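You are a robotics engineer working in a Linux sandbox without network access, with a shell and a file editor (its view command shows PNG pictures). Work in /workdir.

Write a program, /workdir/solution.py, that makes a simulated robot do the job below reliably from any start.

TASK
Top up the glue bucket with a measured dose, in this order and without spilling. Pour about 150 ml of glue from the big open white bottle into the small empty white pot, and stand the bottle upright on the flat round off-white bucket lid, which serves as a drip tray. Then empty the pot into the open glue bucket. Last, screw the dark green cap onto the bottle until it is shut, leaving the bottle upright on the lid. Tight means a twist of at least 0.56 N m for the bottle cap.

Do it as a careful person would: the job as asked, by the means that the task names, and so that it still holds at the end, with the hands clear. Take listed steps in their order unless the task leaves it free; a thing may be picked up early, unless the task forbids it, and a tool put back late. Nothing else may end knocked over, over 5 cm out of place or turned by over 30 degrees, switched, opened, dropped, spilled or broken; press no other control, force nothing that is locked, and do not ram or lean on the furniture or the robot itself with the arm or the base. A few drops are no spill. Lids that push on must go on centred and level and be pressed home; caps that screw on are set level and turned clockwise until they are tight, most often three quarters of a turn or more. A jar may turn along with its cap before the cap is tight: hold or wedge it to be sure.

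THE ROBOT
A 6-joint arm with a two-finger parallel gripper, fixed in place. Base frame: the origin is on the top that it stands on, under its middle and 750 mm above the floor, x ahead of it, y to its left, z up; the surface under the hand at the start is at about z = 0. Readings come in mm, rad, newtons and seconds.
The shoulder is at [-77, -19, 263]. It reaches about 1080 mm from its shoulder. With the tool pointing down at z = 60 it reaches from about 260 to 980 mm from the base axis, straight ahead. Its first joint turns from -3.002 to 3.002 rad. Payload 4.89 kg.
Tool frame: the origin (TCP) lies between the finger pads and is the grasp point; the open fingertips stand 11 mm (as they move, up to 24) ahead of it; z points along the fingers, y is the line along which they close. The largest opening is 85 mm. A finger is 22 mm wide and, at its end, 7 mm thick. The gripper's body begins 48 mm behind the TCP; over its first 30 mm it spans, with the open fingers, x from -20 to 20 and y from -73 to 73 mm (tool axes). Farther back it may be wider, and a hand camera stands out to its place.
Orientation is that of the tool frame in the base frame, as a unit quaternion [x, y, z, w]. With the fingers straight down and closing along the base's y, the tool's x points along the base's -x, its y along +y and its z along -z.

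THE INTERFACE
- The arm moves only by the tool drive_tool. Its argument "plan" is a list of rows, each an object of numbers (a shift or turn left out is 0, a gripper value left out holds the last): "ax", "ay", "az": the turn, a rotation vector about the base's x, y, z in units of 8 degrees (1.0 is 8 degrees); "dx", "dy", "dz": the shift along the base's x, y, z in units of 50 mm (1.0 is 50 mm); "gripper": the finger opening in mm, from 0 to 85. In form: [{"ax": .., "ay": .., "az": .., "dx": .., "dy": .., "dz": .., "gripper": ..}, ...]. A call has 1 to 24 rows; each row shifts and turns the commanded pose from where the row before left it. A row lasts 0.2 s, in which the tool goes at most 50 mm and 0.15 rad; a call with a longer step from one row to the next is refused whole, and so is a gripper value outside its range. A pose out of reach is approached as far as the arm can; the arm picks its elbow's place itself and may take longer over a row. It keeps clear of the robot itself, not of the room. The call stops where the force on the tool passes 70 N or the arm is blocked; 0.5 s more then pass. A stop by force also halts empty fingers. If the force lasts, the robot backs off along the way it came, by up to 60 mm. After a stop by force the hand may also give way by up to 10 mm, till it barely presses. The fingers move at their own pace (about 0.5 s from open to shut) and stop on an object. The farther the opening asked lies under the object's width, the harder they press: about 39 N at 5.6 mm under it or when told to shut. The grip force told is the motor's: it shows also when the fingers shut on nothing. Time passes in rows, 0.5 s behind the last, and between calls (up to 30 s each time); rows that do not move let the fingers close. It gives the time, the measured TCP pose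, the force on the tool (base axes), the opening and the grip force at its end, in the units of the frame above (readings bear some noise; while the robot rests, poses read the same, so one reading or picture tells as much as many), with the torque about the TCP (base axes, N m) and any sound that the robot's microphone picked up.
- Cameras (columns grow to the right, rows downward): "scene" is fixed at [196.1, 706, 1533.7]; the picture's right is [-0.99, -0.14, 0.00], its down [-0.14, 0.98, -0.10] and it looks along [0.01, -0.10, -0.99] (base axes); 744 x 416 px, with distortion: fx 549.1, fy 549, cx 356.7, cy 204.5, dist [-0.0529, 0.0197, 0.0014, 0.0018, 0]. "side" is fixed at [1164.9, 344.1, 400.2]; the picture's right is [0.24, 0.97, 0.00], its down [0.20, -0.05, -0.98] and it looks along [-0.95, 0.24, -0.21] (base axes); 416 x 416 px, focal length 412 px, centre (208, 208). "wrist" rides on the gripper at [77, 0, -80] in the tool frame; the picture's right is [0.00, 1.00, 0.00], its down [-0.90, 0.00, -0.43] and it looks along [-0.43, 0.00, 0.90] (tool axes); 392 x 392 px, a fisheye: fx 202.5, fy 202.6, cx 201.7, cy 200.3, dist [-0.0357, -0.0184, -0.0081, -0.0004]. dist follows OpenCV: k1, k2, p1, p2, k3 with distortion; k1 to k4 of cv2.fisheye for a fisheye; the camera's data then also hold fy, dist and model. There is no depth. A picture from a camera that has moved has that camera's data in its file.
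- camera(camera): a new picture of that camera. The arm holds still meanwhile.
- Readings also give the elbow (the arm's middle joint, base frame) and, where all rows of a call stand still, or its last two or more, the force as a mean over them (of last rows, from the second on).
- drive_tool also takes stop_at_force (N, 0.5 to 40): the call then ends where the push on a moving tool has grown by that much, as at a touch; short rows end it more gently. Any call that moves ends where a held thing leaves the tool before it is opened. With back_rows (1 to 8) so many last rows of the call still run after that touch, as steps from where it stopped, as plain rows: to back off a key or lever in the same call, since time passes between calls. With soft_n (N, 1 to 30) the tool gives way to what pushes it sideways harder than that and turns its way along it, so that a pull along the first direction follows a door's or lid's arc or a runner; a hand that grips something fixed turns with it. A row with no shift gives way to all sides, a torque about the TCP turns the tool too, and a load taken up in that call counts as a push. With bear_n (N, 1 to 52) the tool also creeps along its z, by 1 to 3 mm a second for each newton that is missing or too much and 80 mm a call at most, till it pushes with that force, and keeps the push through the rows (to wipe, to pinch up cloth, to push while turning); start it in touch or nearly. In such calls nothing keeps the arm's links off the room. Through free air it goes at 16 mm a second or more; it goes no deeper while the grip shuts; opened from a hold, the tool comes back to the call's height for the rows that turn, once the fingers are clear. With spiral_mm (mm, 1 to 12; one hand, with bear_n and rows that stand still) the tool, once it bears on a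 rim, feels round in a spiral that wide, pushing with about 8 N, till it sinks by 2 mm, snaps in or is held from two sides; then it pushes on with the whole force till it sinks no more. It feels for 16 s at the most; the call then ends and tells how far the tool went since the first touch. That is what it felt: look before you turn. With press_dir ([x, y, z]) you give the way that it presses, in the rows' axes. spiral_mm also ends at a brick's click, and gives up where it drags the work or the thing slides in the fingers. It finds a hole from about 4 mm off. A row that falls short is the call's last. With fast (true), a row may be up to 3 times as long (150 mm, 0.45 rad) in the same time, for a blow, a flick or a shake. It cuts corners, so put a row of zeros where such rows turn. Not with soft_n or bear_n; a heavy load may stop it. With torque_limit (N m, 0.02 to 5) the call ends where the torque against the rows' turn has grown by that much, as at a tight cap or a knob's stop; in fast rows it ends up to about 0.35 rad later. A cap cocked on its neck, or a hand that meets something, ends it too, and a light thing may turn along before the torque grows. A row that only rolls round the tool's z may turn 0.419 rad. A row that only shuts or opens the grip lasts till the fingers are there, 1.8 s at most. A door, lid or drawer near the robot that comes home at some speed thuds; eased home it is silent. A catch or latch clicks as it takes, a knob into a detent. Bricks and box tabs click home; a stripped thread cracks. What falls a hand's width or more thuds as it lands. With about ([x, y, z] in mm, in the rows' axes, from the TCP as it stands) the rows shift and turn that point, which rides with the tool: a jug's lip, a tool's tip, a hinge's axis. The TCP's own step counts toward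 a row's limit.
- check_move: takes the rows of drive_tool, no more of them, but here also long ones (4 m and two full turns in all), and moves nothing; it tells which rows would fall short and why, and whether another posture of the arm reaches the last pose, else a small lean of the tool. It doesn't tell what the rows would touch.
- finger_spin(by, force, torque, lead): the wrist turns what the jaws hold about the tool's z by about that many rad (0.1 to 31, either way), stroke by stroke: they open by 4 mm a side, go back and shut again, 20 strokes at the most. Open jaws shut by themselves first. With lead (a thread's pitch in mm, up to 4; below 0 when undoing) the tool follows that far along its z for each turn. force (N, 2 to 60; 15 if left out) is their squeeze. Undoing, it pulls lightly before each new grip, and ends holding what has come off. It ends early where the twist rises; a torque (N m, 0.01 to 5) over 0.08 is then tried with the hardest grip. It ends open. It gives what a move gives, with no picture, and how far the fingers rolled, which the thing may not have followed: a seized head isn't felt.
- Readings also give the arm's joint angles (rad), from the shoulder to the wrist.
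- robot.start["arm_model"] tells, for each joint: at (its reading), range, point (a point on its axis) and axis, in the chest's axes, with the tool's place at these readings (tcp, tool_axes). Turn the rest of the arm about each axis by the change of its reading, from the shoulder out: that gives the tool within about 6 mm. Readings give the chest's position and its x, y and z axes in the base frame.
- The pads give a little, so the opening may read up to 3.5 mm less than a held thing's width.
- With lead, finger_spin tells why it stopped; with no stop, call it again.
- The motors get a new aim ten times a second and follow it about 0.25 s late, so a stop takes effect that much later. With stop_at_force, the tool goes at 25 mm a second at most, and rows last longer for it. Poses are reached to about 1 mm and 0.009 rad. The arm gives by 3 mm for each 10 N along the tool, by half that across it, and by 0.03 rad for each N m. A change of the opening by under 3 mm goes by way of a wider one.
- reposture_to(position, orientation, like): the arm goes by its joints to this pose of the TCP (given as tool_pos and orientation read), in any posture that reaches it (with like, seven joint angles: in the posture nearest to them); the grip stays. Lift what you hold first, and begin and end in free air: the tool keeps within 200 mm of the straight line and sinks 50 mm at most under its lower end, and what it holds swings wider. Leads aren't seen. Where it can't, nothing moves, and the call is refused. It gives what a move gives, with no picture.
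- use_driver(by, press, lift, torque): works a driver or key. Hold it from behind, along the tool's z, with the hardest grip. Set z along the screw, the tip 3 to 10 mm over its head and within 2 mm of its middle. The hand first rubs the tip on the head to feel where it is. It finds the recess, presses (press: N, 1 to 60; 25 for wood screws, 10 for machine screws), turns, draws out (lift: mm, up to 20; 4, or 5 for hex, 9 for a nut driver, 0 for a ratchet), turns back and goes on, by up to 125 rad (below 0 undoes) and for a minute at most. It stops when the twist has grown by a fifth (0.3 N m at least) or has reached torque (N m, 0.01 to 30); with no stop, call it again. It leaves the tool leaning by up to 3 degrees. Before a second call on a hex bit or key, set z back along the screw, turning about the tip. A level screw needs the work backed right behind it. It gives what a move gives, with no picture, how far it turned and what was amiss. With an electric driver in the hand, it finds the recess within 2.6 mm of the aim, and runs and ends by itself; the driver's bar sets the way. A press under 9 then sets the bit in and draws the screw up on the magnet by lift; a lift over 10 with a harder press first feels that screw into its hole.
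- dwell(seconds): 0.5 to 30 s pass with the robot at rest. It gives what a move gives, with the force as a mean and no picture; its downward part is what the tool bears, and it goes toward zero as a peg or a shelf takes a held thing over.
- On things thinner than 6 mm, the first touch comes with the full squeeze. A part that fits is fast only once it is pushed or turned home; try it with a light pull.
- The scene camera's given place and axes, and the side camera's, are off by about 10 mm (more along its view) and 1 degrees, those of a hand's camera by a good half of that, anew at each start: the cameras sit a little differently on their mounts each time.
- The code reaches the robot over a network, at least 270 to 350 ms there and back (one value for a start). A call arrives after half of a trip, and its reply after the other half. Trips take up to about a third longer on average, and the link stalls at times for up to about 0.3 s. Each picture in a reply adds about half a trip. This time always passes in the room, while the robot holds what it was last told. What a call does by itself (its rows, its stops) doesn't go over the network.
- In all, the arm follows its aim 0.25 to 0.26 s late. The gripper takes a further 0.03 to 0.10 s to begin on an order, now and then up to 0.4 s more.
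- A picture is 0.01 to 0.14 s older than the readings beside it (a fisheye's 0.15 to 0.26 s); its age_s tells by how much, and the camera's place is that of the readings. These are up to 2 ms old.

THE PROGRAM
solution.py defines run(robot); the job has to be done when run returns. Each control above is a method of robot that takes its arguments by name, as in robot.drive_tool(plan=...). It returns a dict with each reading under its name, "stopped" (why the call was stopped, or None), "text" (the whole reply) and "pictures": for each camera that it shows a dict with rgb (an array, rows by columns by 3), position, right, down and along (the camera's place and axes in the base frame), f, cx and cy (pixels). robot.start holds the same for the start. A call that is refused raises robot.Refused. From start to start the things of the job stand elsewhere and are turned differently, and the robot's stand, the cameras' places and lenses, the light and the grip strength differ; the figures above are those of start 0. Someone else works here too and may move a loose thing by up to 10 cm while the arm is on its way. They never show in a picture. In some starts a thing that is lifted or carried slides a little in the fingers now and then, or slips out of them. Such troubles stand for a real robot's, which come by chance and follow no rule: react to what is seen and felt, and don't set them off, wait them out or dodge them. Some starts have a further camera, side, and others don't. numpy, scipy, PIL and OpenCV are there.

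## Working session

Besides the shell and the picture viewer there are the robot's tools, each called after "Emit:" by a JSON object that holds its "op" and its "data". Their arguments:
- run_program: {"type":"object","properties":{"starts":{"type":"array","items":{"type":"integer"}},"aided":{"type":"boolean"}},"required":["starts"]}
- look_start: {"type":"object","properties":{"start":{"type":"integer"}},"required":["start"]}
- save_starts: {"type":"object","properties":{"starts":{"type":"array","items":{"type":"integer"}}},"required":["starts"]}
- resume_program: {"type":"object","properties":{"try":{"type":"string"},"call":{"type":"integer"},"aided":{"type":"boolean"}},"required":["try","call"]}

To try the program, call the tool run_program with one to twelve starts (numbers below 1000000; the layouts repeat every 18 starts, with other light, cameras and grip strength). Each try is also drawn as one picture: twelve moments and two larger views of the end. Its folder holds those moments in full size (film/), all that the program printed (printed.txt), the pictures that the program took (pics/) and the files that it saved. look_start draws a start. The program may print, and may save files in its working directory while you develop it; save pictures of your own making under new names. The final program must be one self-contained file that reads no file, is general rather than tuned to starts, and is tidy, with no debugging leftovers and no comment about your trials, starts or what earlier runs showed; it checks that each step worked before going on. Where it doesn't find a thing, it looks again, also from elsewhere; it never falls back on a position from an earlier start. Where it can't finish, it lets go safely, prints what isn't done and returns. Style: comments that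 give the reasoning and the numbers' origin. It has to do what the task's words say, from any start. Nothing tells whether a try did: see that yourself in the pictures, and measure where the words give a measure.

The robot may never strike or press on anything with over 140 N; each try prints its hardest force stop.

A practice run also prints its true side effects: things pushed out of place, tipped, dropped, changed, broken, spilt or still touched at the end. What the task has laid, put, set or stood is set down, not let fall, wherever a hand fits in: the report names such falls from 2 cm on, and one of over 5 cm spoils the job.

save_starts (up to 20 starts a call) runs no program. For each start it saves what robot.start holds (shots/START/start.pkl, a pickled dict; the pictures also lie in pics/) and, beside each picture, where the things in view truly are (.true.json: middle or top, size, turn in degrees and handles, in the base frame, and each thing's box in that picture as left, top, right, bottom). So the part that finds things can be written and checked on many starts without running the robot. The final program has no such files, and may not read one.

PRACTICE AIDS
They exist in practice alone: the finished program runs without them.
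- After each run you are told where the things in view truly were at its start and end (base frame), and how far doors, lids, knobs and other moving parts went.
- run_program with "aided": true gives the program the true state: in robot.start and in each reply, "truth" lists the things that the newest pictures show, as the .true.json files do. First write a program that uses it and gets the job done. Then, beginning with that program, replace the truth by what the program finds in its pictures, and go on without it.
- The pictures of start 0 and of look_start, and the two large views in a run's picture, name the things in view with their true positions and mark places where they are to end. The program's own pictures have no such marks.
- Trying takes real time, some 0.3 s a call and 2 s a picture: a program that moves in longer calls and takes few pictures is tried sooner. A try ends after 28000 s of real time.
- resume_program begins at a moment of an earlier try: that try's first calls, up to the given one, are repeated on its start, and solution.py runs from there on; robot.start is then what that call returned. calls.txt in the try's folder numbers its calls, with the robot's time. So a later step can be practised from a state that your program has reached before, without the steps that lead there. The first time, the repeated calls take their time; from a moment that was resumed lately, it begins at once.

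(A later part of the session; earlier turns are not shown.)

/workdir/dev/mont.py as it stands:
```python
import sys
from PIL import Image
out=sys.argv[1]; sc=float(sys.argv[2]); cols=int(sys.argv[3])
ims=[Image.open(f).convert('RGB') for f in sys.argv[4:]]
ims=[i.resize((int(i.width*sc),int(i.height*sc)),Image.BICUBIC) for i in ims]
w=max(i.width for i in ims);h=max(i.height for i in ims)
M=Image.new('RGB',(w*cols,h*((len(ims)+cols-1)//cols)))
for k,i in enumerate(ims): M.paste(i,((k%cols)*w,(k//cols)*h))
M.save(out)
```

```bash
cd /workdir; grep -v "spot \(lid\|pot\|bucket\|bottle\)\|truth" runs/041_start5/printed.txt | sed -n '/turning/,$p' | cut -c1-175 | head -135
```

```text
# turning [  1.14 799.02   0.  ] 2.6179938779914944
# 80 travel_to<travel<approach 43  p [  1.8 828.  131.6] F [-0.1 -1.1 -0.1] T [-0.01  0.01 -0.01] w 69.9 q6 2.00 
#      spot cap fish [  2.2 829.5   0. ] d [1.  0.5] sh 1.00 r 21.7 ok T[0.0, 830.0, 8.0] y180.0 t0
# 83 go<settle<approach 3  p [  3.3 828.4  78.7] F [-0.2  0.4  0. ] T [ 0.02 -0.02  0.01] w 69.9 q6 2.00 
# 84 go<settle<approach 1  p [  2.  830.2  78.2] F [0.6 0.2 0.3] T [ 0.    0.02 -0.01] w 69.9 q6 2.00 
#      spot cap fish [  2.8 829.3   0. ] d [ 0.6 -0.2] sh 0.89 r 21.8 ok T[0.0, 830.0, 8.0] y180.0 t0
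# 86 go<settle<approach 1  p [  2.1 830.4  79.5] F [0.1 0.2 0. ] T [-0.01  0.02  0.01] w 69.9 q6 2.00 
# 86 go<settle<approach 1  p [  3.1 829.2  78.1] F [0.8 0.2 0.1] T [ 0.01  0.   -0.02] w 69.9 q6 2.00 
# 89 go<turn_cap<flip 7  p [ 40.5 807.1  46.9] F [ 0.5 -0.1 -0.8] T [-0.01  0.04 -0.01] w 69.9 q6 1.78 
# 90 go<settle<turn_cap 2  p [ 12.7 823.9  21.9] F [-0.2  0.2  0.8] T [-0.02 -0.01  0.  ] w 69.9 q6 1.85 
# 91 go<settle<turn_cap 1  p [ 12.3 823.8  24.1] F [-1.3  0.5 -0.2] T [-0.02 -0.02  0.01] w 69.9 q6 1.87 
# 93 grip<grip<turn_cap 1  p [ 11.9 823.9  24.1] F [ 0.4 -0.  -0.3] T [0.02 0.03 0.  ] w 43.0 q6 1.87 
#     cap T[0.0, 831.0, 8.0] y180.0 t0
# 97 turn_cap<flip 13  p [-10.6 835.4  41.9] F [ 0.2  0.7 -0.2] T [ 0.02 -0.02  0.01] w 43.0 q6 2.24 
# 99 touch<turn_cap<flip 6 {'stop_at_force': 3} p [-10.2 835.9  36.2] F [-0.4 -0.3 -0.1] T [-0.03 -0.03 -0.01] w 43.0 q6 2.24 STOP stopped in row 5: the force on the tool chan
# 100 grip<grip<turn_cap 1  p [-10.2 835.9  36.2] F [-0.2 -0.   0.2] T [0.01 0.   0.02] w 52.5 q6 2.24 
#     cap T[5.0, 831.0, 22.0] y-120.0 t90
# 104 turn_cap<flip 13  p [ 19.3 819.7  27.7] F [0.3 0.4 0.4] T [ 0.01  0.01 -0.02] w 52.5 q6 1.85 
# 105 go<settle<turn_cap 1  p [ 19.2 819.7  27.3] F [0.  0.1 0.1] T [ 0.02 -0.02  0.01] w 52.5 q6 1.85 
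# 106 go<settle<turn_cap 1  p [ 18.4 820.7  26.5] F [-0.3  0.4 -0.3] T [ 0.   -0.02  0.01] w 52.5 q6 1.85 
# 108 grip<grip<turn_cap 1  p [ 18.4 820.7  26.5] F [ 0.1 -0.1 -0.1] T [ 0.02  0.02 -0.01] w 43.1 q6 1.85 
#     cap T[4.0, 829.0, 23.0] y-121.0 t90
# 112 turn_cap<flip 13  p [ -2.4 831.7  48.6] F [-0.4 -0.3 -1.1] T [-0.03 -0.01  0.01] w 43.1 q6 2.24 
# 116 touch<turn_cap<flip 13 {'stop_at_force': 3} p [ -2.9 832.1  25.2] F [-0.4 -0.2 -0.2] T [0.   0.03 0.03] w 43.1 q6 2.24 STOP stopped in row 13: the force on the tool chan
# 117 grip<grip<turn_cap 1  p [ -2.1 832.1  25.3] F [-0.2  0.1  0.2] T [-0.01  0.01  0.02] w 52.1 q6 2.24 
#     cap T[1.0, 830.0, 8.0] y-55.0 t180
# 119 grip<grip<turn_cap 1  p [ -2.1 832.1  25.3] F [ 0.1 -0.2 -0. ] T [-0.03 -0.01 -0.01] w 70.0 q6 2.24 
#     cap T[1.0, 830.0, 8.0] y-55.0 t180
# 120 turn_cap<flip 2  p [ -5.6 832.2  31.9] F [ 0.5 -0.3 -0.3] T [ 0.01  0.   -0.02] w 70.0 q6 2.24 STOP the arm fell short
# 122 go<turn_cap<flip 5  p [  0.9 829.6 134.9] F [0.1 0.3 0.1] T [-0.02  0.05 -0.01] w 70.0 q6 2.00 
#      spot cap fish [  2.1 829.5   0. ] d [-0.7  0.2] sh 0.96 r 21.1 ok T[1.0, 830.0, 8.0] y-55.0 t180
#      spot cap fish [  2.  829.5   0. ] d [-0.1 -0.1] sh 0.93 r 21.1 ok T[1.0, 830.0, 8.0] y-55.0 t180
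# 133 travel_to<travel<approach 38  p [  4.9 830.7 135.3] F [-0.3  0.6  0.2] T [ 0.05  0.   -0.03] w 70.0 q6 -1.67 
#      spot cap fish [  1.5 829.2   0. ] d [-0.6 -0.3] sh 0.89 r 20.8 ok T[1.0, 830.0, 8.0] y-55.0 t180
# 137 go<settle<approach 3  p [  2.3 828.9  79.6] F [ 0.4  0.  -0.2] T [ 0.   -0.01 -0.02] w 70.0 q6 -1.66 
# 138 go<settle<approach 1  p [  1.4 828.5  79.7] F [-0.5  0.   0.4] T [ 0.    0.   -0.02] w 70.0 q6 -1.66 
#      spot cap fish [  0.7 829.4   0. ] d [-0.8  0.2] sh 0.89 r 20.6 ok T[1.0, 830.0, 8.0] y-55.0 t180
# 139 go<settle<approach 1  p [  0.2 829.   79.5] F [-0.6 -0.2 -1.1] T [0.01 0.01 0.01] w 70.0 q6 -1.66 
# 140 go<settle<approach 1  p [  1.4 828.9  79.6] F [-0.9 -0.5  1. ] T [ 0.01 -0.01 -0.04] w 70.0 q6 -1.67 
# 144 touch<grasp<take 4 {'stop_at_force': 6} p [  1.1 830.3  24.1] F [ 0.1 -0.4  1.2] T [-0.01 -0.02 -0.01] w 70.0 q6 -1.67 
# 144 go<settle<grasp 1  p [  1.1 830.3  24.3] F [0.1 0.2 0.2] T [-0.03 -0.02 -0.01] w 70.0 q6 -1.67 
# 146 go<settle<grasp 1  p [ -0.3 829.   23.8] F [-0.1  0.8 -0.3] T [-0.03  0.03 -0.01] w 70.0 q6 -1.66 
# 147 grip<grip<grasp 1  p [ -0.2 829.   23.7] F [0.2 0.3 0.2] T [-0.01  0.    0.02] w 42.7 q6 -1.66 
# 149 carry<right_cap<close_bottle 2  p [  2.2 800.2  42.8] F [0.7 0.1 0.7] T [-0.02 -0.02 -0.04] w 42.7 q6 -1.67 
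# 151 touch<set_down<right_cap 9 {'stop_at_force': 4} p [  2.6 799.8  23.7] F [-0.4 -0.6  0.8] T [-0.04 -0.03 -0.02] w 42.7 q6 -1.67 STOP stopped in row 8: the force on the to
# 152 go<set_down<right_cap 1  p [  2.6 799.8  23.7] F [-0.2  0.   3.2] T [-0.05  0.    0.01] w 42.7 q6 -1.67 
# 154 grip<grip<release 1  p [  2.7 799.2  22. ] F [-0.   0.1  0.6] T [-0.01  0.   -0.01] w 69.9 q6 -1.67 
# 155 release<set_down<right_cap 5  p [  3.2 796.8 133.2] F [-0.5  0.   0.8] T [0.   0.   0.01] w 69.9 q6 -1.67 
#      spot cap fish [  4.2 797.2   0. ] d [ 1.7 -2.6] sh 0.87 r 20.7 ok T[3.0, 798.0, 8.0] y-54.0 t180
# 165 travel_to<travel<approach 38  p [  4.9 798.6 132.7] F [-0.2 -0.3  0. ] T [-0.02 -0.07 -0.01] w 69.9 q6 1.98 
#      spot cap fish [  4.8 797.8   0. ] d [0.6 0.6] sh 1.00 r 21.1 ok T[3.0, 798.0, 8.0] y-54.0 t180
# 168 go<settle<approach 3  p [  5.4 800.2  78.4] F [-0.5  0.1  0.1] T [-0.01  0.   -0.03] w 69.9 q6 1.98 
# 169 go<settle<approach 1  p [  4.2 798.4  78.9] F [ 0.2  0.7 -0.3] T [0.03 0.   0.01] w 69.9 q6 2.00 
#      spot cap fish [  5.5 797.7   0. ] d [ 0.7 -0.1] sh 0.88 r 21.3 ok T[3.0, 798.0, 8.0] y-54.0 t180
# 171 go<settle<approach 1  p [  5.3 797.3  78.9] F [-0.4 -0.4 -0.4] T [0.05 0.04 0.02] w 69.9 q6 2.00 
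# 172 go<settle<approach 1  p [  4.9 798.4  78.9] F [0.7 0.  0.3] T [-0.02  0.02 -0.01] w 69.9 q6 2.00 
# 173 grip<grip<right_cap 1  p [  5.4 798.5  78.5] F [-0.1  0.3  0.2] T [-0.02 -0.03  0.  ] w 0.0 q6 1.99 
# 177 touch<right_cap<close_bottle 16 {'stop_at_force': 3} p [  4.7 798.   31.9] F [-0.3 -0.1  0.9] T [ 0.02 -0.01  0.  ] w 0.0 q6 1.99 
# 179 go<right_cap<close_bottle 2  p [  5.6 797.5  79.4] F [ 0.7  0.4 -0.7] T [-0.01 -0.02 -0.01] w 0.0 q6 1.99 
# 180 grip<grip<right_cap 1  p [  6.1 797.8  79. ] F [-0.2 -0.1  0.2] T [0.   0.04 0.  ] w 70.6 q6 1.99 
Turning the cap over.
# 182 go<turn_cap<right_cap 7  p [ 43.4 776.2  46.4] F [-0.6 -0.3  0.9] T [-0.02 -0.04  0.  ] w 70.6 q6 1.76 
# 184 go<settle<turn_cap 2  p [ 14.7 791.8  23.6] F [1.  0.1 0.9] T [-0.01 -0.01 -0.04] w 70.6 q6 1.83 
# 185 go<settle<turn_cap 1  p [ 15.3 792.8  23.8] F [ 0.8 -0.8  0.3] T [-0.02 -0.03  0.  ] w 70.6 q6 1.83 
# 186 grip<grip<turn_cap 1  p [ 15.3 792.7  23.7] F [-0.  -0.1 -0. ] T [-0.02  0.    0.01] w 43.0 q6 1.83 
#     cap T[3.0, 800.0, 9.0] y-54.0 t179
# 191 turn_cap<right_cap<close_bottle 13  p [ -8.4 805.9  40. ] F [ 0.2  0.  -0.5] T [ 0.01  0.01 -0.05] w 43.0 q6 2.25 
# 192 touch<turn_cap<right_cap 6 {'stop_at_force': 3} p [ -7.9 807.   35.6] F [-0.2  0.5 -0.1] T [0.01 0.02 0.01] w 43.0 q6 2.25 STOP stopped in row 4: the force on the tool c
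# 194 grip<grip<turn_cap 1  p [ -7.9 807.   35.5] F [-0.1  0.4 -0.1] T [-0.04 -0.01 -0.03] w 52.1 q6 2.25 
#     cap T[7.0, 804.0, 22.0] y-128.0 t88
# 198 turn_cap<right_cap<close_bottle 13  p [ 21.3 788.   27.3] F [-0.2 -0.2  0.2] T [ 0.   -0.02 -0.03] w 52.1 q6 1.81 
# 199 go<settle<turn_cap 1  p [ 21.1 788.   27. ] F [-0.1 -0.  -0. ] T [0.03 0.   0.04] w 52.1 q6 1.81 
# 200 go<settle<turn_cap 1  p [ 21.2 788.6  26.5] F [-0.2  0.1  0.2] T [-0.01  0.05  0.02] w 52.1 q6 1.82 
# 201 grip<grip<turn_cap 1  p [ 21.4 788.7  26.6] F [-0.   0.1  0.4] T [ 0.03  0.01 -0.02] w 43.2 q6 1.82 
#     cap T[4.0, 799.0, 22.0] y-117.0 t91
# 206 turn_cap<right_cap<close_bottle 13  p [  1.5 799.1  47.3] F [-0.3 -0.1  0.1] T [ 0.03 -0.05 -0.01] w 42.8 q6 2.24 
# 209 touch<turn_cap<right_cap 13 {'stop_at_force': 3} p [  1.5 799.8  29.2] F [ 0.  -0.1  0.9] T [-0.02  0.   -0.02] w 42.8 q6 2.24 STOP stopped in row 12: the force on the t
# 210 grip<grip<turn_cap 1  p [  1.5 799.9  29.1] F [ 0.1 -0.4  0.1] T [ 0.   -0.04 -0.02] w 52.1 q6 2.24 
#     cap T[6.0, 797.0, 8.0] y176.0 t0
# 212 grip<grip<turn_cap 1  p [  1.5 799.9  29.1] F [-0.2 -0.2  0.5] T [-0.01  0.01  0.  ] w 70.1 q6 2.24 
#     cap T[6.0, 797.0, 8.0] y176.0 t0
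# 213 turn_cap<right_cap<close_bottle 2  p [-25.5 814.9  68.8] F [ 0.3 -0.7  0.1] T [-0.02  0.    0.02] w 70.1 q6 2.27 
# 215 go<turn_cap<right_cap 5  p [  4.8 796.2 135.2] F [ 1.5 -0.3  0.3] T [-0.02  0.1  -0.02] w 70.1 q6 2.00 
#      spot cap fish [  7.8 796.9   0. ] d [ 2.3 -0.7] sh 0.96 r 21.6 ok T[6.0, 797.0, 8.0] y176.0 t0
# 219 travel_to<travel<approach 11  p [  9.1 799.2 133.3] F [-0.3  0.3 -0.1] T [-0.01 -0.02 -0.01] w 70.1 q6 1.99 
#      spot cap fish [  7.9 796.8   0. ] d [ 0.2 -0.1] sh 0.93 r 21.7 ok T[6.0, 797.0, 8.0] y176.0 t0
# 222 go<settle<approach 3  p [  9.2 799.4  78.4] F [ 0.5 -1.  -0.7] T [-0.02  0.02  0.02] w 70.1 q6 1.99 
# 223 go<settle<approach 1  p [  8.  796.2  78.2] F [ 0.2  0.  -0.4] T [-0.01  0.02 -0.03] w 70.1 q6 1.99 
#      spot cap fish [  8.6 796.6   0. ] d [ 0.6 -0.2] sh 0.90 r 22.0 ok T[6.0, 797.0, 8.0] y176.0 t0
# 225 go<settle<approach 1  p [  8.3 796.3  78.2] F [-0.3 -0.3  0. ] T [-0.01  0.    0.01] w 70.1 q6 1.99 
# 226 go<settle<approach 1  p [  8.3 796.1  79.1] F [ 0.1 -0.3 -0.1] T [0.   0.01 0.02] w 70.1 q6 1.99 
# 227 grip<grip<right_cap 1  p [  9.2 796.2  78.9] F [-0.2 -0.  -0.1] T [ 0.03 -0.01  0.05] w 0.1 q6 1.99 
# 231 touch<right_cap<close_bottle 16 {'stop_at_force': 3} p [  8.4 795.7  39.8] F [-0.2 -0.8  0.7] T [ 0.01 -0.02 -0.01] w 0.1 q6 1.99 STOP stopped in row 16: the force on th
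# 232 go<right_cap<close_bottle 1  p [  8.3 794.9  80.2] F [ 0.5  0.3 -0.2] T [0.   0.02 0.01] w 0.1 q6 1.99 
# 234 grip<grip<right_cap 1  p [  8.4 794.9  80.5] F [0.2 0.2 0. ] T [ 0.    0.02 -0.01] w 70.0 q6 1.99 
# 238 travel_to<travel<put_cap_on 14  p [252.6 837.7 300.6] F [0.3 0.1 0.1] T [ 0.01 -0.01  0.03] w 70.0 q6 1.38 
# 239 glide<measure<put_cap_on 1  p [252.5 837.7 301. ] F [ 0.2  0.2 -0.2] T [ 0.   -0.01  0.01] w 70.0 q6 1.38 
# 245 glide<measure<put_cap_on 24  p [182.7 853.3 301.3] F [0.2 0.  0.8] T [ 0.    0.   -0.02] w 70.0 q6 -1.68 
# 249 travel_to<travel<approach 12  p [  8.8 797.1 133.2] F [-0.2 -0.8  0. ] T [ 0.01  0.01 -0.01] w 70.0 q6 -0.97 
#      spot cap fish [  5.3 797.9   0. ] d [-3.3  1.3] sh 0.86 r 21.9 ok T[6.0, 797.0, 8.0] y176.0 t0
# 252 go<settle<approach 3  p [  4.8 798.5  79.1] F [0.4 0.  0.8] T [-0.01 -0.01  0.01] w 70.0 q6 -0.96 
# 253 go<settle<approach 1  p [  5.7 797.4  78.7] F [-0.7  0.3  0.1] T [ 0.01 -0.02  0.  ] w 70.0 q6 -0.96 
#      spot cap fish [  4.9 798.1   0. ] d [-0.4  0.2] sh 0.77 r 22.1 ok T[6.0, 797.0, 8.0] y176.0 t0
# 255 go<settle<approach 1  p [  5.6 797.3  78.7] F [0.2 0.6 0.3] T [0.   0.02 0.01] w 70.0 q6 -0.96 
# 256 go<settle<approach 1  p [  4.1 798.5  79.4] F [ 0.1 -0.3  0.6] T [0.04 0.01 0.02] w 70.0 q6 -0.96 
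# 259 touch<grasp<take 4 {'stop_at_force': 6} p [  4.9 798.3  23.6] F [ 0.  -0.1  0.2] T [0.02 0.01 0.  ] w 70.0 q6 -0.96 
# 260 go<settle<grasp 1  p [  4.9 798.2  23.7] F [-0.1  0.1  0.1] T [ 0.01 -0.01  0.03] w 70.0 q6 -0.96 
# 261 go<settle<grasp 1  p [  4.9 798.1  23.8] F [0.  0.3 0.9] T [-0.02 -0.01 -0.02] w 70.0 q6 -0.96 
# 263 grip<grip<grasp 1  p [  5.3 798.   24.1] F [-0.1 -0.1  0.2] T [0.01 0.   0.01] w 43.9 q6 -0.96 
# 268 carry<put_cap_on<close_bottle 21  p [182.9 848.9 301.7] F [-0.6  0.2  0.5] T [-0.01 -0.03  0.  ] w 43.9 q6 -1.69 
# 270 carry<put_cap_on<close_bottle 2  p [217.6 845.4 291.6] F [-0.4  1.6 -0.9] T [ 0.02 -0.01  0.01] w 43.9 q6 -1.73 
# 271 go<settle<put_cap_on 1  p [217.2 845.1 284. ] F [-0.8 -0.2 -0.1] T [0.02 0.02 0.02] w 43.9 q6 -1.73 
# 272 go<settle<put_cap_on 1  p [218.8 846.7 282.5] F [-0.1  0.  -0.6] T [ 0.03 -0.01 -0.03] w 43.9 q6 -1.73 
# 274 touch<put_cap_on<close_bottle 19 {'stop_at_force': 3} p [218.7 847.1 269.9] F [ 0.2 -0.6  0.3] T [-0.01  0.02 -0.03] w 43.9 q6 -1.73 STOP stopped in row 9: the force on 
# 276 screw_cap<close_bottle 3 {'bear_n': 8} p [219.2 846.7 264.4] F [-0.4  0.   0.1] T [-0.03  0.03 -0.04] w 43.9 q6 -0.95 
# 277 screw_cap<close_bottle 3 {'bear_n': 8} p [219.7 846.6 260.5] F [-1.1 -1.2  6.7] T [-0.16 -0.26  0.01] w 43.7 q6 -0.16 
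# 279 screw_cap<close_bottle 3 {'bear_n': 20} p [218.8 846.9 259.3] F [-1.3  0.6 19.3] T [-0.27 -0.14  0.06] w 43.7 q6 0.62 
# 280 screw_cap<close_bottle 3 {'bear_n': 20} p [219.2 847.1 258.7] F [-0.8 -0.8 19.3] T [-0.41 -0.05  0.04] w 43.7 q6 1.40 
# 282 screw_cap<close_bottle 3 {'bear_n': 20} p [218.9 847.  258.2] F [-0.5 -1.  19.1] T [-0.3   0.15  0.07] w 43.7 q6 2.18 
# 283 screw_cap<close_bottle 3 {'bear_n': 20} p [218.9 847.1 257.9] F [-2.  -1.4 19.7] T [-0.17  0.32  0.05] w 43.7 q6 2.96 
# 285 grip<grip<screw_cap 1  p [218.6 847.  256.9] F [-0.6 -0.3  0.5] T [0.   0.   0.01] w 70.5 q6 2.96 
# 288 screw_cap<close_bottle 12  p [219.3 846.9 246.9] F [-0.5 -0.3  0. ] T [0.   0.02 0.01] w 70.5 q6 -1.45 
# 290 grip<grip<screw_cap 1  p [219.4 847.1 247.4] F [-0.1  0.1  0.3] T [-0.01  0.01 -0.01] w 43.3 q6 -1.45 
# 291 screw_cap<close_bottle 3 {'bear_n': 20} p [219.5 847.5 246.9] F [ 0.  -0.9 17. ] T [-0.2  -0.04  0.2 ] w 43.3 q6 -0.68 
# 293 grip<grip<screw_cap 1  p [219.4 847.4 246.6] F [0.2 0.1 0.3] T [0.03 0.01 0.01] w 70.4 q6 -0.68 
# 294 go<screw_cap<close_bottle 3  p [218.  846.5 285.8] F [-0.7  0.2  0.2] T [-0.01  0.02  0.  ] w 70.1 q6 -0.67 
# 296 glide<measure<tighten_cap 8  p [182.6 850.5 294.8] F [ 0.  -0.3  0.4] T [-0.03  0.    0.05] w 70.5 q6 -1.67 
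#      spot cap fish [217.6 848.5 234. ] d [-1.1  1.3] sh 0.73 r 22.2 ok T[219.0, 848.0, 243.0] y-108.0 t0
# 303 glide<measure<tighten_cap 24  p [252.1 837.5 294.3] F [ 0.1 -0.7 -0.4] T [0.   0.03 0.02] w 70.5 q6 1.38 
#      spot cap fish [221.5 848.4 234. ] d [2.9 1.2] sh 0.81 r 22.4 ok T[219.0, 848.0, 243.0] y-108.0 t0
# 305 grip<grip<tighten_cap 1  p [252.  837.5 294.2] F [-0.2  0.1 -0.1] T [-0.04  0.03  0.01] w 24.4 q6 1.38 
# 306 go<settle<tighten_cap 2  p [218.6 848.4 276.6] F [-0.2  0.  -0.4] T [0.02 0.01 0.02] w 24.4 q6 1.42 
# 308 go<settle<tighten_cap 1  p [220.3 848.1 287.3] F [-0.7 -0.5 -0.6] T [-0.01 -0.02  0.01] w 24.4 q6 1.41 
# 310 touch<tighten_cap<close_bottle 10 {'stop_at_force': 3} p [220.1 848.1 274.6] F [-0.4 -0.2  1.4] T [ 0.04 -0.03  0.02] w 24.4 q6 1.41 STOP stopped in row 9: the force on 
# 312 push<tighten_cap<close_bottle 6  p [220.2 848.5 274.2] F [-0.5 -0.7  9.8] T [-0.06  0.01  0.  ] w 24.4 q6 1.41 
```

```bash
cd /workdir; grep -v "spot \(lid\|pot\|bucket\|bottle\)" runs/041_start16/printed.txt | sed -n '/turning/,$p' | cut -c1-175 | head -75
```

```text
# turning [800.83 -27.98   0.  ] 4.363323129985824
# 70 travel_to<travel<approach 23  p [800.9 -28.3 134.9] F [-0.5 -0.4  0.3] T [ 0.02 -0.01  0.  ] w 69.8 q6 -1.44 
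#      spot cap fish [800.4 -28.1   0. ] d [-0.4 -0.1] sh 1.00 r 21.4 ok T[800.0, -30.0, 8.0] y0.0 t0
# 74 go<settle<approach 3  p [800.5 -27.4  78.9] F [-0.6 -0.2 -0.1] T [-0.04 -0.03 -0.02] w 69.8 q6 -1.44 
# 75 go<settle<approach 1  p [800.2 -28.8  79.2] F [0.1 0.1 0.3] T [-0.02  0.    0.02] w 69.8 q6 -1.44 
#      spot cap fish [800.1 -27.5   0. ] d [-0.3  0.6] sh 0.84 r 21.7 ok T[800.0, -30.0, 8.0] y0.0 t0
# 77 go<settle<approach 1  p [800.2 -28.7  79.2] F [-0.5 -0.1 -1. ] T [-0.02 -0.03  0.  ] w 69.8 q6 -1.44 
# 78 go<settle<approach 1  p [800.4 -27.4  78.9] F [-0.5 -0.5  0.8] T [ 0.   -0.04 -0.02] w 69.8 q6 -1.44 
# 81 go<turn_cap<flip 7  p [813.7  12.7  46.3] F [-0.9  0.3 -0.1] T [-0.01 -0.01  0.  ] w 69.8 q6 -0.90 
# 83 go<settle<turn_cap 2  p [804.6 -17.5  23.2] F [-0.5  0.4 -0.3] T [-0.01 -0.05 -0.01] w 69.8 q6 -0.95 
# 84 go<settle<turn_cap 1  p [803.8 -17.3  24. ] F [ 0.2 -0.2 -0.4] T [ 0.    0.01 -0.02] w 69.8 q6 -0.95 
# 86 grip<grip<turn_cap 1  p [803.7 -17.5  23.8] F [-0.   0.1 -0. ] T [ 0.02 -0.04 -0.04] w 43.8 q6 -0.95 
#     cap T[799.0, -30.0, 8.0] y0.0 t1
# 90 turn_cap<flip 13  p [793.8 -40.8  41.1] F [-1.3 -0.9 -1. ] T [ 0.    0.   -0.03] w 43.8 q6 -1.68 
# 92 touch<turn_cap<flip 6 {'stop_at_force': 3} p [794.2 -40.6  35.4] F [-0.5 -0.1 -1. ] T [ 0.   -0.02  0.  ] w 43.8 q6 -1.68 STOP stopped in row 5: the force on the tool cha
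# 93 grip<grip<turn_cap 1  p [794.2 -40.5  35.4] F [ 0.   0.2 -0.2] T [-0.04  0.03  0.02] w 52.5 q6 -1.68 
#     cap T[802.0, -28.0, 22.0] y-21.0 t90
# 97 turn_cap<flip 13  p [805.6 -11.3  26.5] F [-0.7 -0.4  0. ] T [ 0.02  0.02 -0.03] w 52.5 q6 -0.94 
# 98 go<settle<turn_cap 1  p [805.7 -11.5  26.6] F [0.2 0.2 0.3] T [ 0.02  0.04 -0.04] w 52.5 q6 -0.94 
# 99 go<settle<turn_cap 1  p [806.  -10.3  26.6] F [ 0.3 -0.3 -0.8] T [ 0.01 -0.02 -0.04] w 52.5 q6 -0.93 
# 101 grip<grip<turn_cap 1  p [806.  -10.4  26.5] F [-0.   0.1 -0.3] T [0. 0. 0.] w 43.6 q6 -0.93 
#     cap T[800.0, -27.0, 24.0] y-21.0 t90
# 105 turn_cap<flip 13  p [798.7 -31.1  47.8] F [ 0.  -0.8  0.9] T [ 0.02  0.01 -0.06] w 43.6 q6 -1.66 
# 108 touch<turn_cap<flip 13 {'stop_at_force': 3} p [798.8 -31.9  26.4] F [-0.3  0.3  0.6] T [ 0.   -0.03  0.01] w 43.6 q6 -1.66 STOP stopped in row 13: the force on the tool 
# 110 grip<grip<turn_cap 1  p [798.7 -31.8  26.3] F [0.4 0.  0.1] T [ 0.    0.01 -0.01] w 52.2 q6 -1.66 
#     cap T[800.0, -29.0, 8.0] y-21.0 t180
# 112 grip<grip<turn_cap 1  p [798.7 -31.8  26.3] F [ 0.2 -0.1 -0.2] T [ 0.01 -0.01 -0.01] w 70.5 q6 -1.66 
#     cap T[800.0, -29.0, 8.0] y-21.0 t180
# 114 turn_cap<flip 2  p [789.5 -59.1  67.5] F [ 0.1 -0.9  0.9] T [ 0.03 -0.02  0.02] w 70.5 q6 -1.71 
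# 115 go<turn_cap<flip 5  p [799.2 -27.7 133.7] F [ 0.6  0.6 -1.1] T [ 0.    0.03 -0.04] w 70.5 q6 -1.45 
#      spot cap fish [799.9 -28.    0. ] d [-0.2 -0.5] sh 0.94 r 20.8 ok T[800.0, -29.0, 8.0] y-21.0 t180
#      spot cap fish [799.9 -28.    0. ] d [-0.   0.1] sh 0.89 r 20.8 ok T[800.0, -29.0, 8.0] y-21.0 t180
# 125 travel_to<travel<approach 35  p [800.3 -26.1 132.9] F [-0.4  0.6  0.4] T [ 0.03 -0.02  0.01] w 70.5 q6 1.87 
#      spot cap fish [799.4 -29.    0. ] d [-0.4 -1. ] sh 0.80 r 20.3 ok T[800.0, -29.0, 8.0] y-21.0 t180
# 129 go<settle<approach 3  p [800.3 -28.8  77.7] F [ 0.3 -0.8  0.3] T [0.02 0.01 0.02] w 70.5 q6 1.87 
# 130 go<settle<approach 1  p [799.2 -28.4  78.8] F [-1.2 -0.4  0.1] T [-0.02  0.   -0.01] w 70.5 q6 1.88 
#      spot cap fish [799.3 -29.8   0. ] d [-0.2 -0.8] sh 0.87 r 20.2 ok T[800.0, -29.0, 8.0] y-21.0 t180
# 132 go<settle<approach 1  p [799.2 -29.8  78.7] F [-1.1 -1.   0.3] T [-0.01 -0.04 -0.02] w 70.5 q6 1.87 
# 133 go<settle<approach 1  p [799.2 -29.7  78.7] F [-0.9  0.4 -0.1] T [-0.01  0.01  0.02] w 70.5 q6 1.87 
# 134 grip<grip<right_cap 1  p [799.2 -29.7  78.7] F [ 0.2 -0.2  0.1] T [ 0.02  0.   -0.01] w 0.0 q6 1.87 
# 138 touch<right_cap<close_bottle 16 {'stop_at_force': 3} p [798.5 -28.9  32.5] F [-0.6 -0.3  0.8] T [-0.01  0.01  0.01] w 0.0 q6 1.87 
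# 140 go<right_cap<close_bottle 2  p [800.1 -30.   79.7] F [-0.2  0.1  0.7] T [-0.03 -0.01  0.  ] w 0.0 q6 1.87 
# 141 grip<grip<right_cap 1  p [800.  -30.   79.9] F [0.1 0.  0.2] T [ 0.02 -0.02 -0.01] w 70.4 q6 1.87 
Turning the cap over.
# 143 go<turn_cap<right_cap 7  p [778.2 -67.9  47.1] F [ 0.9 -1.3 -0.1] T [0.06 0.03 0.04] w 70.4 q6 1.48 
# 144 go<settle<turn_cap 2  p [794.8 -39.   23.3] F [-0.1  0.6 -0.2] T [-0.02  0.02  0.  ] w 70.4 q6 1.57 
# 146 go<settle<turn_cap 1  p [793.3 -38.8  24. ] F [0.6 0.1 0.3] T [ 0.01 -0.01 -0.03] w 70.4 q6 1.58 
# 148 grip<grip<turn_cap 1  p [793.4 -38.8  23.9] F [ 0.2 -0.2  0.3] T [ 0.01 -0.02  0.  ] w 42.8 q6 1.58 
#     cap T[799.0, -28.0, 8.0] y-20.0 t180
# 152 turn_cap<right_cap<close_bottle 13  p [805.8 -16.2  42.2] F [0.6 0.2 0.2] T [ 0.01 -0.01  0.02] w 42.8 q6 2.15 
# 154 touch<turn_cap<right_cap 6 {'stop_at_force': 3} p [805.7 -15.9  34. ] F [-0.4  0.7  1.2] T [0.   0.01 0.  ] w 42.8 q6 2.14 STOP stopped in row 6: the force on the tool c
# 155 grip<grip<turn_cap 1  p [805.7 -16.   33.9] F [ 0.   0.2 -0.2] T [ 0.02 -0.01  0.01] w 51.7 q6 2.14 
#     cap T[795.0, -27.0, 22.0] y-30.0 t88
# 159 turn_cap<right_cap<close_bottle 13  p [790.1 -45.6  27.8] F [-0.2 -0.2  0.4] T [ 0.01  0.02 -0.01] w 51.7 q6 1.55 
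# 160 go<settle<turn_cap 1  p [790.4 -45.8  26.5] F [ 0.4  0.2 -0.4] T [ 0.01 -0.01  0.01] w 51.7 q6 1.55 
# 161 go<settle<turn_cap 1  p [790.4 -45.8  26.5] F [-0.2 -0.3 -0.1] T [ 0.01 -0.02  0.  ] w 51.7 q6 1.55 
# 163 grip<grip<turn_cap 1  p [790.4 -45.8  26.4] F [ 0.1  0.  -0.1] T [ 0.01 -0.04 -0.02] w 43.5 q6 1.55 
#     cap T[799.0, -30.0, 23.0] y-29.0 t90
# 167 turn_cap<right_cap<close_bottle 13  p [801.2 -26.   47.6] F [-0.5 -0.3 -0.2] T [0.01 0.   0.  ] w 43.5 q6 2.14 
# 171 touch<turn_cap<right_cap 13 {'stop_at_force': 3} p [801.6 -25.   26.8] F [0.7 0.7 0.4] T [-0.01 -0.02  0.02] w 43.5 q6 2.14 STOP stopped in row 13: the force on the tool
# 172 grip<grip<turn_cap 1  p [800.7 -26.2  26.5] F [ 0.5  0.2 -0. ] T [0.01 0.   0.  ] w 52.6 q6 2.14 
#     cap T[800.0, -28.0, 8.0] y-53.0 t0
# 174 grip<grip<turn_cap 1  p [800.7 -26.2  26.5] F [ 0.1 -0.   0.1] T [ 0.   -0.01  0.02] w 70.4 q6 2.14 
#     cap T[800.0, -28.0, 8.0] y-53.0 t0
# 176 turn_cap<right_cap<close_bottle 2  p [815.   -0.5  67.6] F [ 0.3  0.3 -0.2] T [ 0.03  0.01 -0.02] w 70.4 q6 2.17 
# 178 go<turn_cap<right_cap 5  p [799.1 -29.6 136.9] F [ 0.   0.3 -0.1] T [ 0.   -0.06 -0.01] w 70.4 q6 1.87 
#      spot cap fish [798.8 -30.4   0. ] d [-0.5 -0.6] sh 0.80 r 22.5 ok T[800.0, -28.0, 8.0] y-53.0 t0
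# 187 travel_to<travel<approach 35  p [797.3 -31.8 133.1] F [0.4 0.1 0.5] T [0.01 0.   0.02] w 70.4 q6 -1.44 
#      spot cap fish [800.1 -25.9   0. ] d [1.3 4.4] sh 0.97 r 21.4 ok T[800.0, -28.0, 8.0] y-53.0 t0
# 191 go<settle<approach 3  p [798.9 -26.8  75.8] F [-0.9  0.1  0.5] T [ 0.01 -0.04 -0.02] w 70.4 q6 -1.43 
# 192 go<settle<approach 1  p [799.7 -25.4  79.2] F [-0.5  0.2  0.2] T [-0.01 -0.02 -0.03] w 70.4 q6 -1.44 
#      spot cap fish [800.4 -25.7   0. ] d [0.3 0.2] sh 0.80 r 21.5 ok T[800.0, -28.0, 8.0] y-53.0 t0
# 193 go<settle<approach 1  p [799.8 -25.5  79.2] F [-0.9 -0.3 -0.4] T [-0.02  0.    0.01] w 70.4 q6 -1.44 
# 194 go<settle<approach 1  p [800.9 -24.4  78.8] F [-0.3 -0.4 -0.1] T [ 0.   -0.01 -0.01] w 70.4 q6 -1.44 
# 196 grip<grip<right_cap 1  p [800.9 -24.5  78.8] F [ 0.1 -0.1  0.1] T [0.02 0.04 0.01] w 0.0 q6 -1.44 
```

```bash
cd /workdir; grep -v "spot \(lid\|pot\|bucket\)" runs/041_start16/printed.txt | awk '/^# 196 /{p=1} p' | cut -c1-200 | head -40
```

```text
# 196 grip<grip<right_cap 1  p [800.9 -24.5  78.8] F [ 0.1 -0.1  0.1] T [0.02 0.04 0.01] w 0.0 q6 -1.44 
# 200 touch<right_cap<close_bottle 16 {'stop_at_force': 3} p [800.5 -24.9  40.1] F [-1.  -0.2  0.8] T [ 0.02  0.   -0.01] w 0.0 q6 -1.44 STOP stopped in row 16: the force on the tool changed by as muc
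# 201 go<right_cap<close_bottle 1  p [800.5 -24.9  79.4] F [-0.1 -0.7  0.8] T [ 0.02 -0.01  0.01] w 0.0 q6 -1.44 
# 203 grip<grip<right_cap 1  p [800.4 -24.7  79.1] F [-0.3  0.2  0.2] T [-0.02  0.02  0.  ] w 70.4 q6 -1.44 
# 206 travel_to<travel<put_cap_on 14  p [510.  214.5 299.5] F [0.1 0.2 0.1] T [0.03 0.   0.03] w 70.4 q6 -1.77 
# 207 glide<measure<put_cap_on 1  p [510.7 214.3 299.4] F [ 0.1 -0.   0. ] T [-0.01  0.03  0.  ] w 70.4 q6 -1.77 
#      spot bottle fish [521.1 183.2   9. ] d [-1.5  1.8] sh 1.00 r 18.2 ok T[522.0, 182.0, 128.0] y50.0 t0
# 214 glide<measure<put_cap_on 24  p [535.3 147.  302.1] F [-0.3  0.1 -0.3] T [ 0.02  0.   -0.01] w 70.4 q6 1.23 
#      spot bottle fish [522.  181.3   9. ] d [-0.6 -0.1] sh 0.98 r 18.3 ok T[522.0, 182.0, 128.0] y50.0 t0
# 221 travel_to<travel<approach 26  p [802.  -25.1 133. ] F [-0.3 -0.1  0.8] T [-0.01 -0.03  0.  ] w 70.4 q6 -1.64 
#      spot bottle scene [522.9 180.9   9. ] d [ 1.3 -1.4] sh 0.84 r 18.0 ok T[522.0, 182.0, 128.0] y50.0 t0
#      spot cap fish [799.7 -25.7   0. ] d [-0.7 -0. ] sh 1.00 r 21.4 ok T[800.0, -28.0, 8.0] y-53.0 t0
# 225 go<settle<approach 3  p [801.4 -25.   78.3] F [ 0.1 -0.3 -0.7] T [0.01 0.04 0.01] w 70.4 q6 -1.64 
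# 226 go<settle<approach 1  p [798.8 -25.6  79.3] F [ 0.2 -1.   0.4] T [0.06 0.   0.01] w 70.4 q6 -1.64 
#      spot cap fish [799.6 -25.5   0. ] d [-0.1  0.3] sh 0.87 r 21.7 ok T[800.0, -28.0, 8.0] y-53.0 t0
# 228 go<settle<approach 1  p [798.8 -25.4  79.3] F [0.6 0.2 0.1] T [-0.04  0.04  0.02] w 70.4 q6 -1.64 
# 229 go<settle<approach 1  p [799.8 -25.6  79.2] F [ 0.8 -0.3 -0.2] T [ 0.01 -0.02  0.02] w 70.4 q6 -1.64 
# 232 touch<grasp<take 4 {'stop_at_force': 6} p [798.2 -26.4  24.9] F [ 0.  -0.2  0.7] T [ 0.01  0.01 -0.03] w 70.4 q6 -1.64 
# 233 go<settle<grasp 1  p [798.2 -26.4  25.1] F [-0.2  0.  -0.3] T [ 0.01  0.03 -0.02] w 70.4 q6 -1.64 
# 234 go<settle<grasp 1  p [799.9 -24.6  23.6] F [ 1.1  0.3 -0.9] T [0.02 0.   0.  ] w 70.4 q6 -1.63 
# 236 grip<grip<grasp 1  p [799.9 -24.6  23.9] F [ 0.  -0.   0.2] T [-0.03  0.03  0.  ] w 43.0 q6 -1.63 
# 244 carry<put_cap_on<close_bottle 29  p [509.5 215.5 301.3] F [-0.4 -0.6  0.8] T [-0.01 -0.01 -0.01] w 43.0 q6 -1.76 
#      spot bottle fish [521.  183.2   9. ] d [-0.6  0.9] sh 0.99 r 18.2 ok T[522.0, 182.0, 128.0] y50.0 t0
# 245 carry<put_cap_on<close_bottle 2  p [523.  183.6 288.1] F [-0.2 -0.1  0.1] T [-0.01  0.02  0.01] w 43.0 q6 -1.83 
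# 246 go<settle<put_cap_on 1  p [523.2 183.8 281.3] F [-0.1 -0.1 -0.6] T [ 0.01 -0.03  0.  ] w 43.0 q6 -1.83 
# 248 go<settle<put_cap_on 1  p [521.  181.5 283.2] F [-0.3  0.2 -0.6] T [-0.04  0.   -0.01] w 43.0 q6 -1.85 
# 250 touch<put_cap_on<close_bottle 19 {'stop_at_force': 3} p [520.8 181.7 270.5] F [-1.2 -0.9  1. ] T [0.   0.01 0.  ] w 43.0 q6 -1.85 STOP stopped in row 9: the force on the tool changed by as much 
# 252 screw_cap<close_bottle 3 {'bear_n': 8} p [521.1 181.3 270.4] F [-2.4 -0.4  7.6] T [0.08 0.13 0.04] w 43.0 q6 -1.07 
# 253 screw_cap<close_bottle 3 {'bear_n': 8} p [521.  182.5 270. ] F [-1.4  0.   7. ] T [0.11 0.02 0.03] w 43.0 q6 -0.29 
# 255 screw_cap<close_bottle 3 {'bear_n': 20} p [522.2 183.3 269.5] F [-1.4  3.1 17.1] T [ 0.21 -0.13  0.07] w 43.0 q6 0.48 
# 256 screw_cap<close_bottle 3 {'bear_n': 20} p [522.5 183.1 269.6] F [-0.9  5.  19.9] T [ 0.18 -0.3   0.06] w 43.0 q6 1.27 
# 258 screw_cap<close_bottle 3 {'bear_n': 20} p [523.5 183.1 269.8] F [ 0.1  4.5 19.9] T [ 0.11 -0.39  0.09] w 43.0 q6 2.05 
# 259 screw_cap<close_bottle 3 {'bear_n': 20} p [524.6 182.6 269.8] F [ 4.9  3.5 21.7] T [-0.14 -0.43  0.11] w 43.0 q6 2.84 
# 261 grip<grip<screw_cap 1  p [524.6 182.4 269.6] F [-0.3 -0.   0.6] T [ 0.   -0.01  0.01] w 70.2 q6 2.84 
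# 264 screw_cap<close_bottle 12  p [517.1 180.4 249.8] F [ 1.7 -0.1 -0.3] T [ 0.02 -0.02 -0.01] w 70.8 q6 -1.57 
# 266 grip<grip<screw_cap 1  p [517.7 180.8 251.5] F [ 2.3 -0.   3.4] T [ 0.   -0.21  0.  ] w 37.6 q6 -1.57 
# 268 grip<grip<screw_cap 1  p [517.9 180.9 251.6] F [0.3 0.2 0.2] T [-0.01 -0.01 -0.02] w 70.4 q6 -1.57 
# 269 go<screw_cap<close_bottle 3  p [517.1 181.4 299.8] F [-0.1 -0.4  0. ] T [0.03 0.01 0.01] w 70.4 q6 -1.57 
Trouble: the cap has slipped.
#    truth {'bottle': 'T[527.0, 176.0, 128.0] y21.0 t0', 'pot': 'T[559.0, -57.0, 45.0] y105.0 t0', 'lid': 'T[520.0, 179.0, 4.0] y0.0 t0', 'bucket': 'T[531.0, 477.0, 95.0] y8.0 t0'}
```

View /workdir/runs/041_start16/film.png

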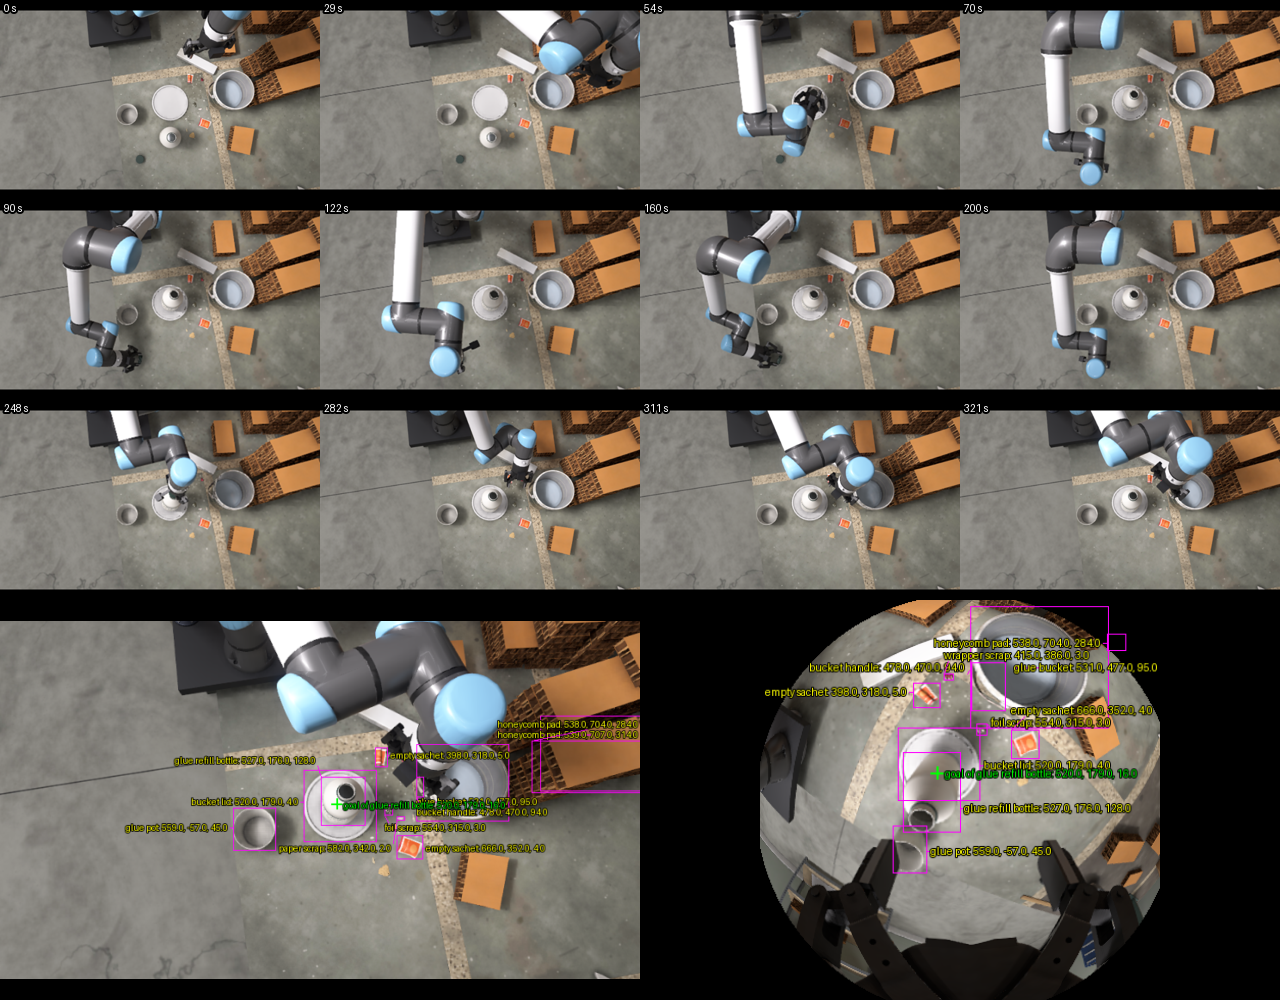

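```bash
cd /workdir; ls runs/041_start16/pics | grep png | tail -32 | tr '\n' ' '; grep -v "spot \(lid\|pot\|bucket\)" runs/041_start16/printed.txt | awk '/^# 269 /{p=1} p' | cut -c1-200 | head -16; cd runs/041_start16/pics; python ../../../dev/mont.py /tmp/m.png 1.0 4 $(ls *wrist.png | tail -15 | head -12)
```

```text
154_scene.png 155_wrist.png 158_wrist.png 168_wrist.png 186_wrist.png 187_scene.png 189_wrist.png 190_wrist.png 191_scene.png 192_wrist.png 194_wrist.png 195_scene.png 196_wrist.png 197_scene.png 198_wrist.png 200_wrist.png 201_scene.png 204_wrist.png 205_scene.png 207_wrist.png 208_scene.png 211_wrist.png 212_scene.png 214_wrist.png 215_wrist.png 216_scene.png 217_wrist.png 218_wrist.png 219_scene.png 220_wrist.png 221_wrist.png 222_scene.png # 269 go<screw_cap<close_bottle 3  p [517.1 181.4 299.8] F [-0.1 -0.4  0. ] T [0.03 0.01 0.01] w 70.4 q6 -1.57 
Trouble: the cap has slipped.
#    truth {'bottle': 'T[527.0, 176.0, 128.0] y21.0 t0', 'pot': 'T[559.0, -57.0, 45.0] y105.0 t0', 'lid': 'T[520.0, 179.0, 4.0] y0.0 t0', 'bucket': 'T[531.0, 477.0, 95.0] y8.0 t0'}
#    truth {'bottle': 'T[527.0, 176.0, 128.0] y21.0 t0', 'pot': 'T[559.0, -57.0, 45.0] y105.0 t0', 'lid': 'T[520.0, 179.0, 4.0] y0.0 t0', 'bucket': 'T[531.0, 477.0, 95.0] y8.0 t0'}
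# 272 travel_to<travel<take_cap_again 4  p [508.  214.4 304. ] F [-1.3 -0.9  0.5] T [ 0.02  0.02 -0.05] w 70.4 q6 -1.77 
Trouble: the cap isn't on the bottle.
#    truth {'bottle': 'T[527.0, 176.0, 128.0] y21.0 t0', 'pot': 'T[559.0, -57.0, 45.0] y105.0 t0', 'lid': 'T[520.0, 179.0, 4.0] y0.0 t0', 'bucket': 'T[531.0, 477.0, 95.0] y8.0 t0'}
#    truth {'bottle': 'T[527.0, 176.0, 128.0] y21.0 t0', 'pot': 'T[559.0, -57.0, 45.0] y105.0 t0', 'lid': 'T[520.0, 179.0, 4.0] y0.0 t0', 'bucket': 'T[531.0, 477.0, 95.0] y8.0 t0'}
#      spot cap fish [520.4 304.7   9. ] d [ -0.5 122.9] sh 0.46 r 21.2 ok 
# 281 travel_to<travel<approach 23  p [466.8 317.1 122.1] F [ 0.3 -0.5  0. ] T [0.   0.01 0.  ] w 70.4 q6 0.66 
#      spot bottle scene [527.8 175.4   9. ] d [ 6.3 -6.9] sh 0.93 r 18.3 ok T[527.0, 176.0, 128.0] y21.0 t0
Trouble: the bottle has been moved.
#    truth {'bottle': 'T[527.0, 176.0, 128.0] y21.0 t0', 'pot': 'T[559.0, -57.0, 45.0] y105.0 t0', 'lid': 'T[520.0, 179.0, 4.0] y0.0 t0', 'bucket': 'T[531.0, 477.0, 95.0] y8.0 t0'}
#    truth {'bottle': 'T[527.0, 176.0, 128.0] y21.0 t0', 'pot': 'T[559.0, -57.0, 45.0] y105.0 t0', 'lid': 'T[520.0, 179.0, 4.0] y0.0 t0', 'bucket': 'T[531.0, 477.0, 95.0] y8.0 t0'}
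#      spot cap fish [440.7 375.2   0. ] d [-79.7  70.5] sh 0.32 r 23.1 no 
Looking for the cap from elsewhere.
```

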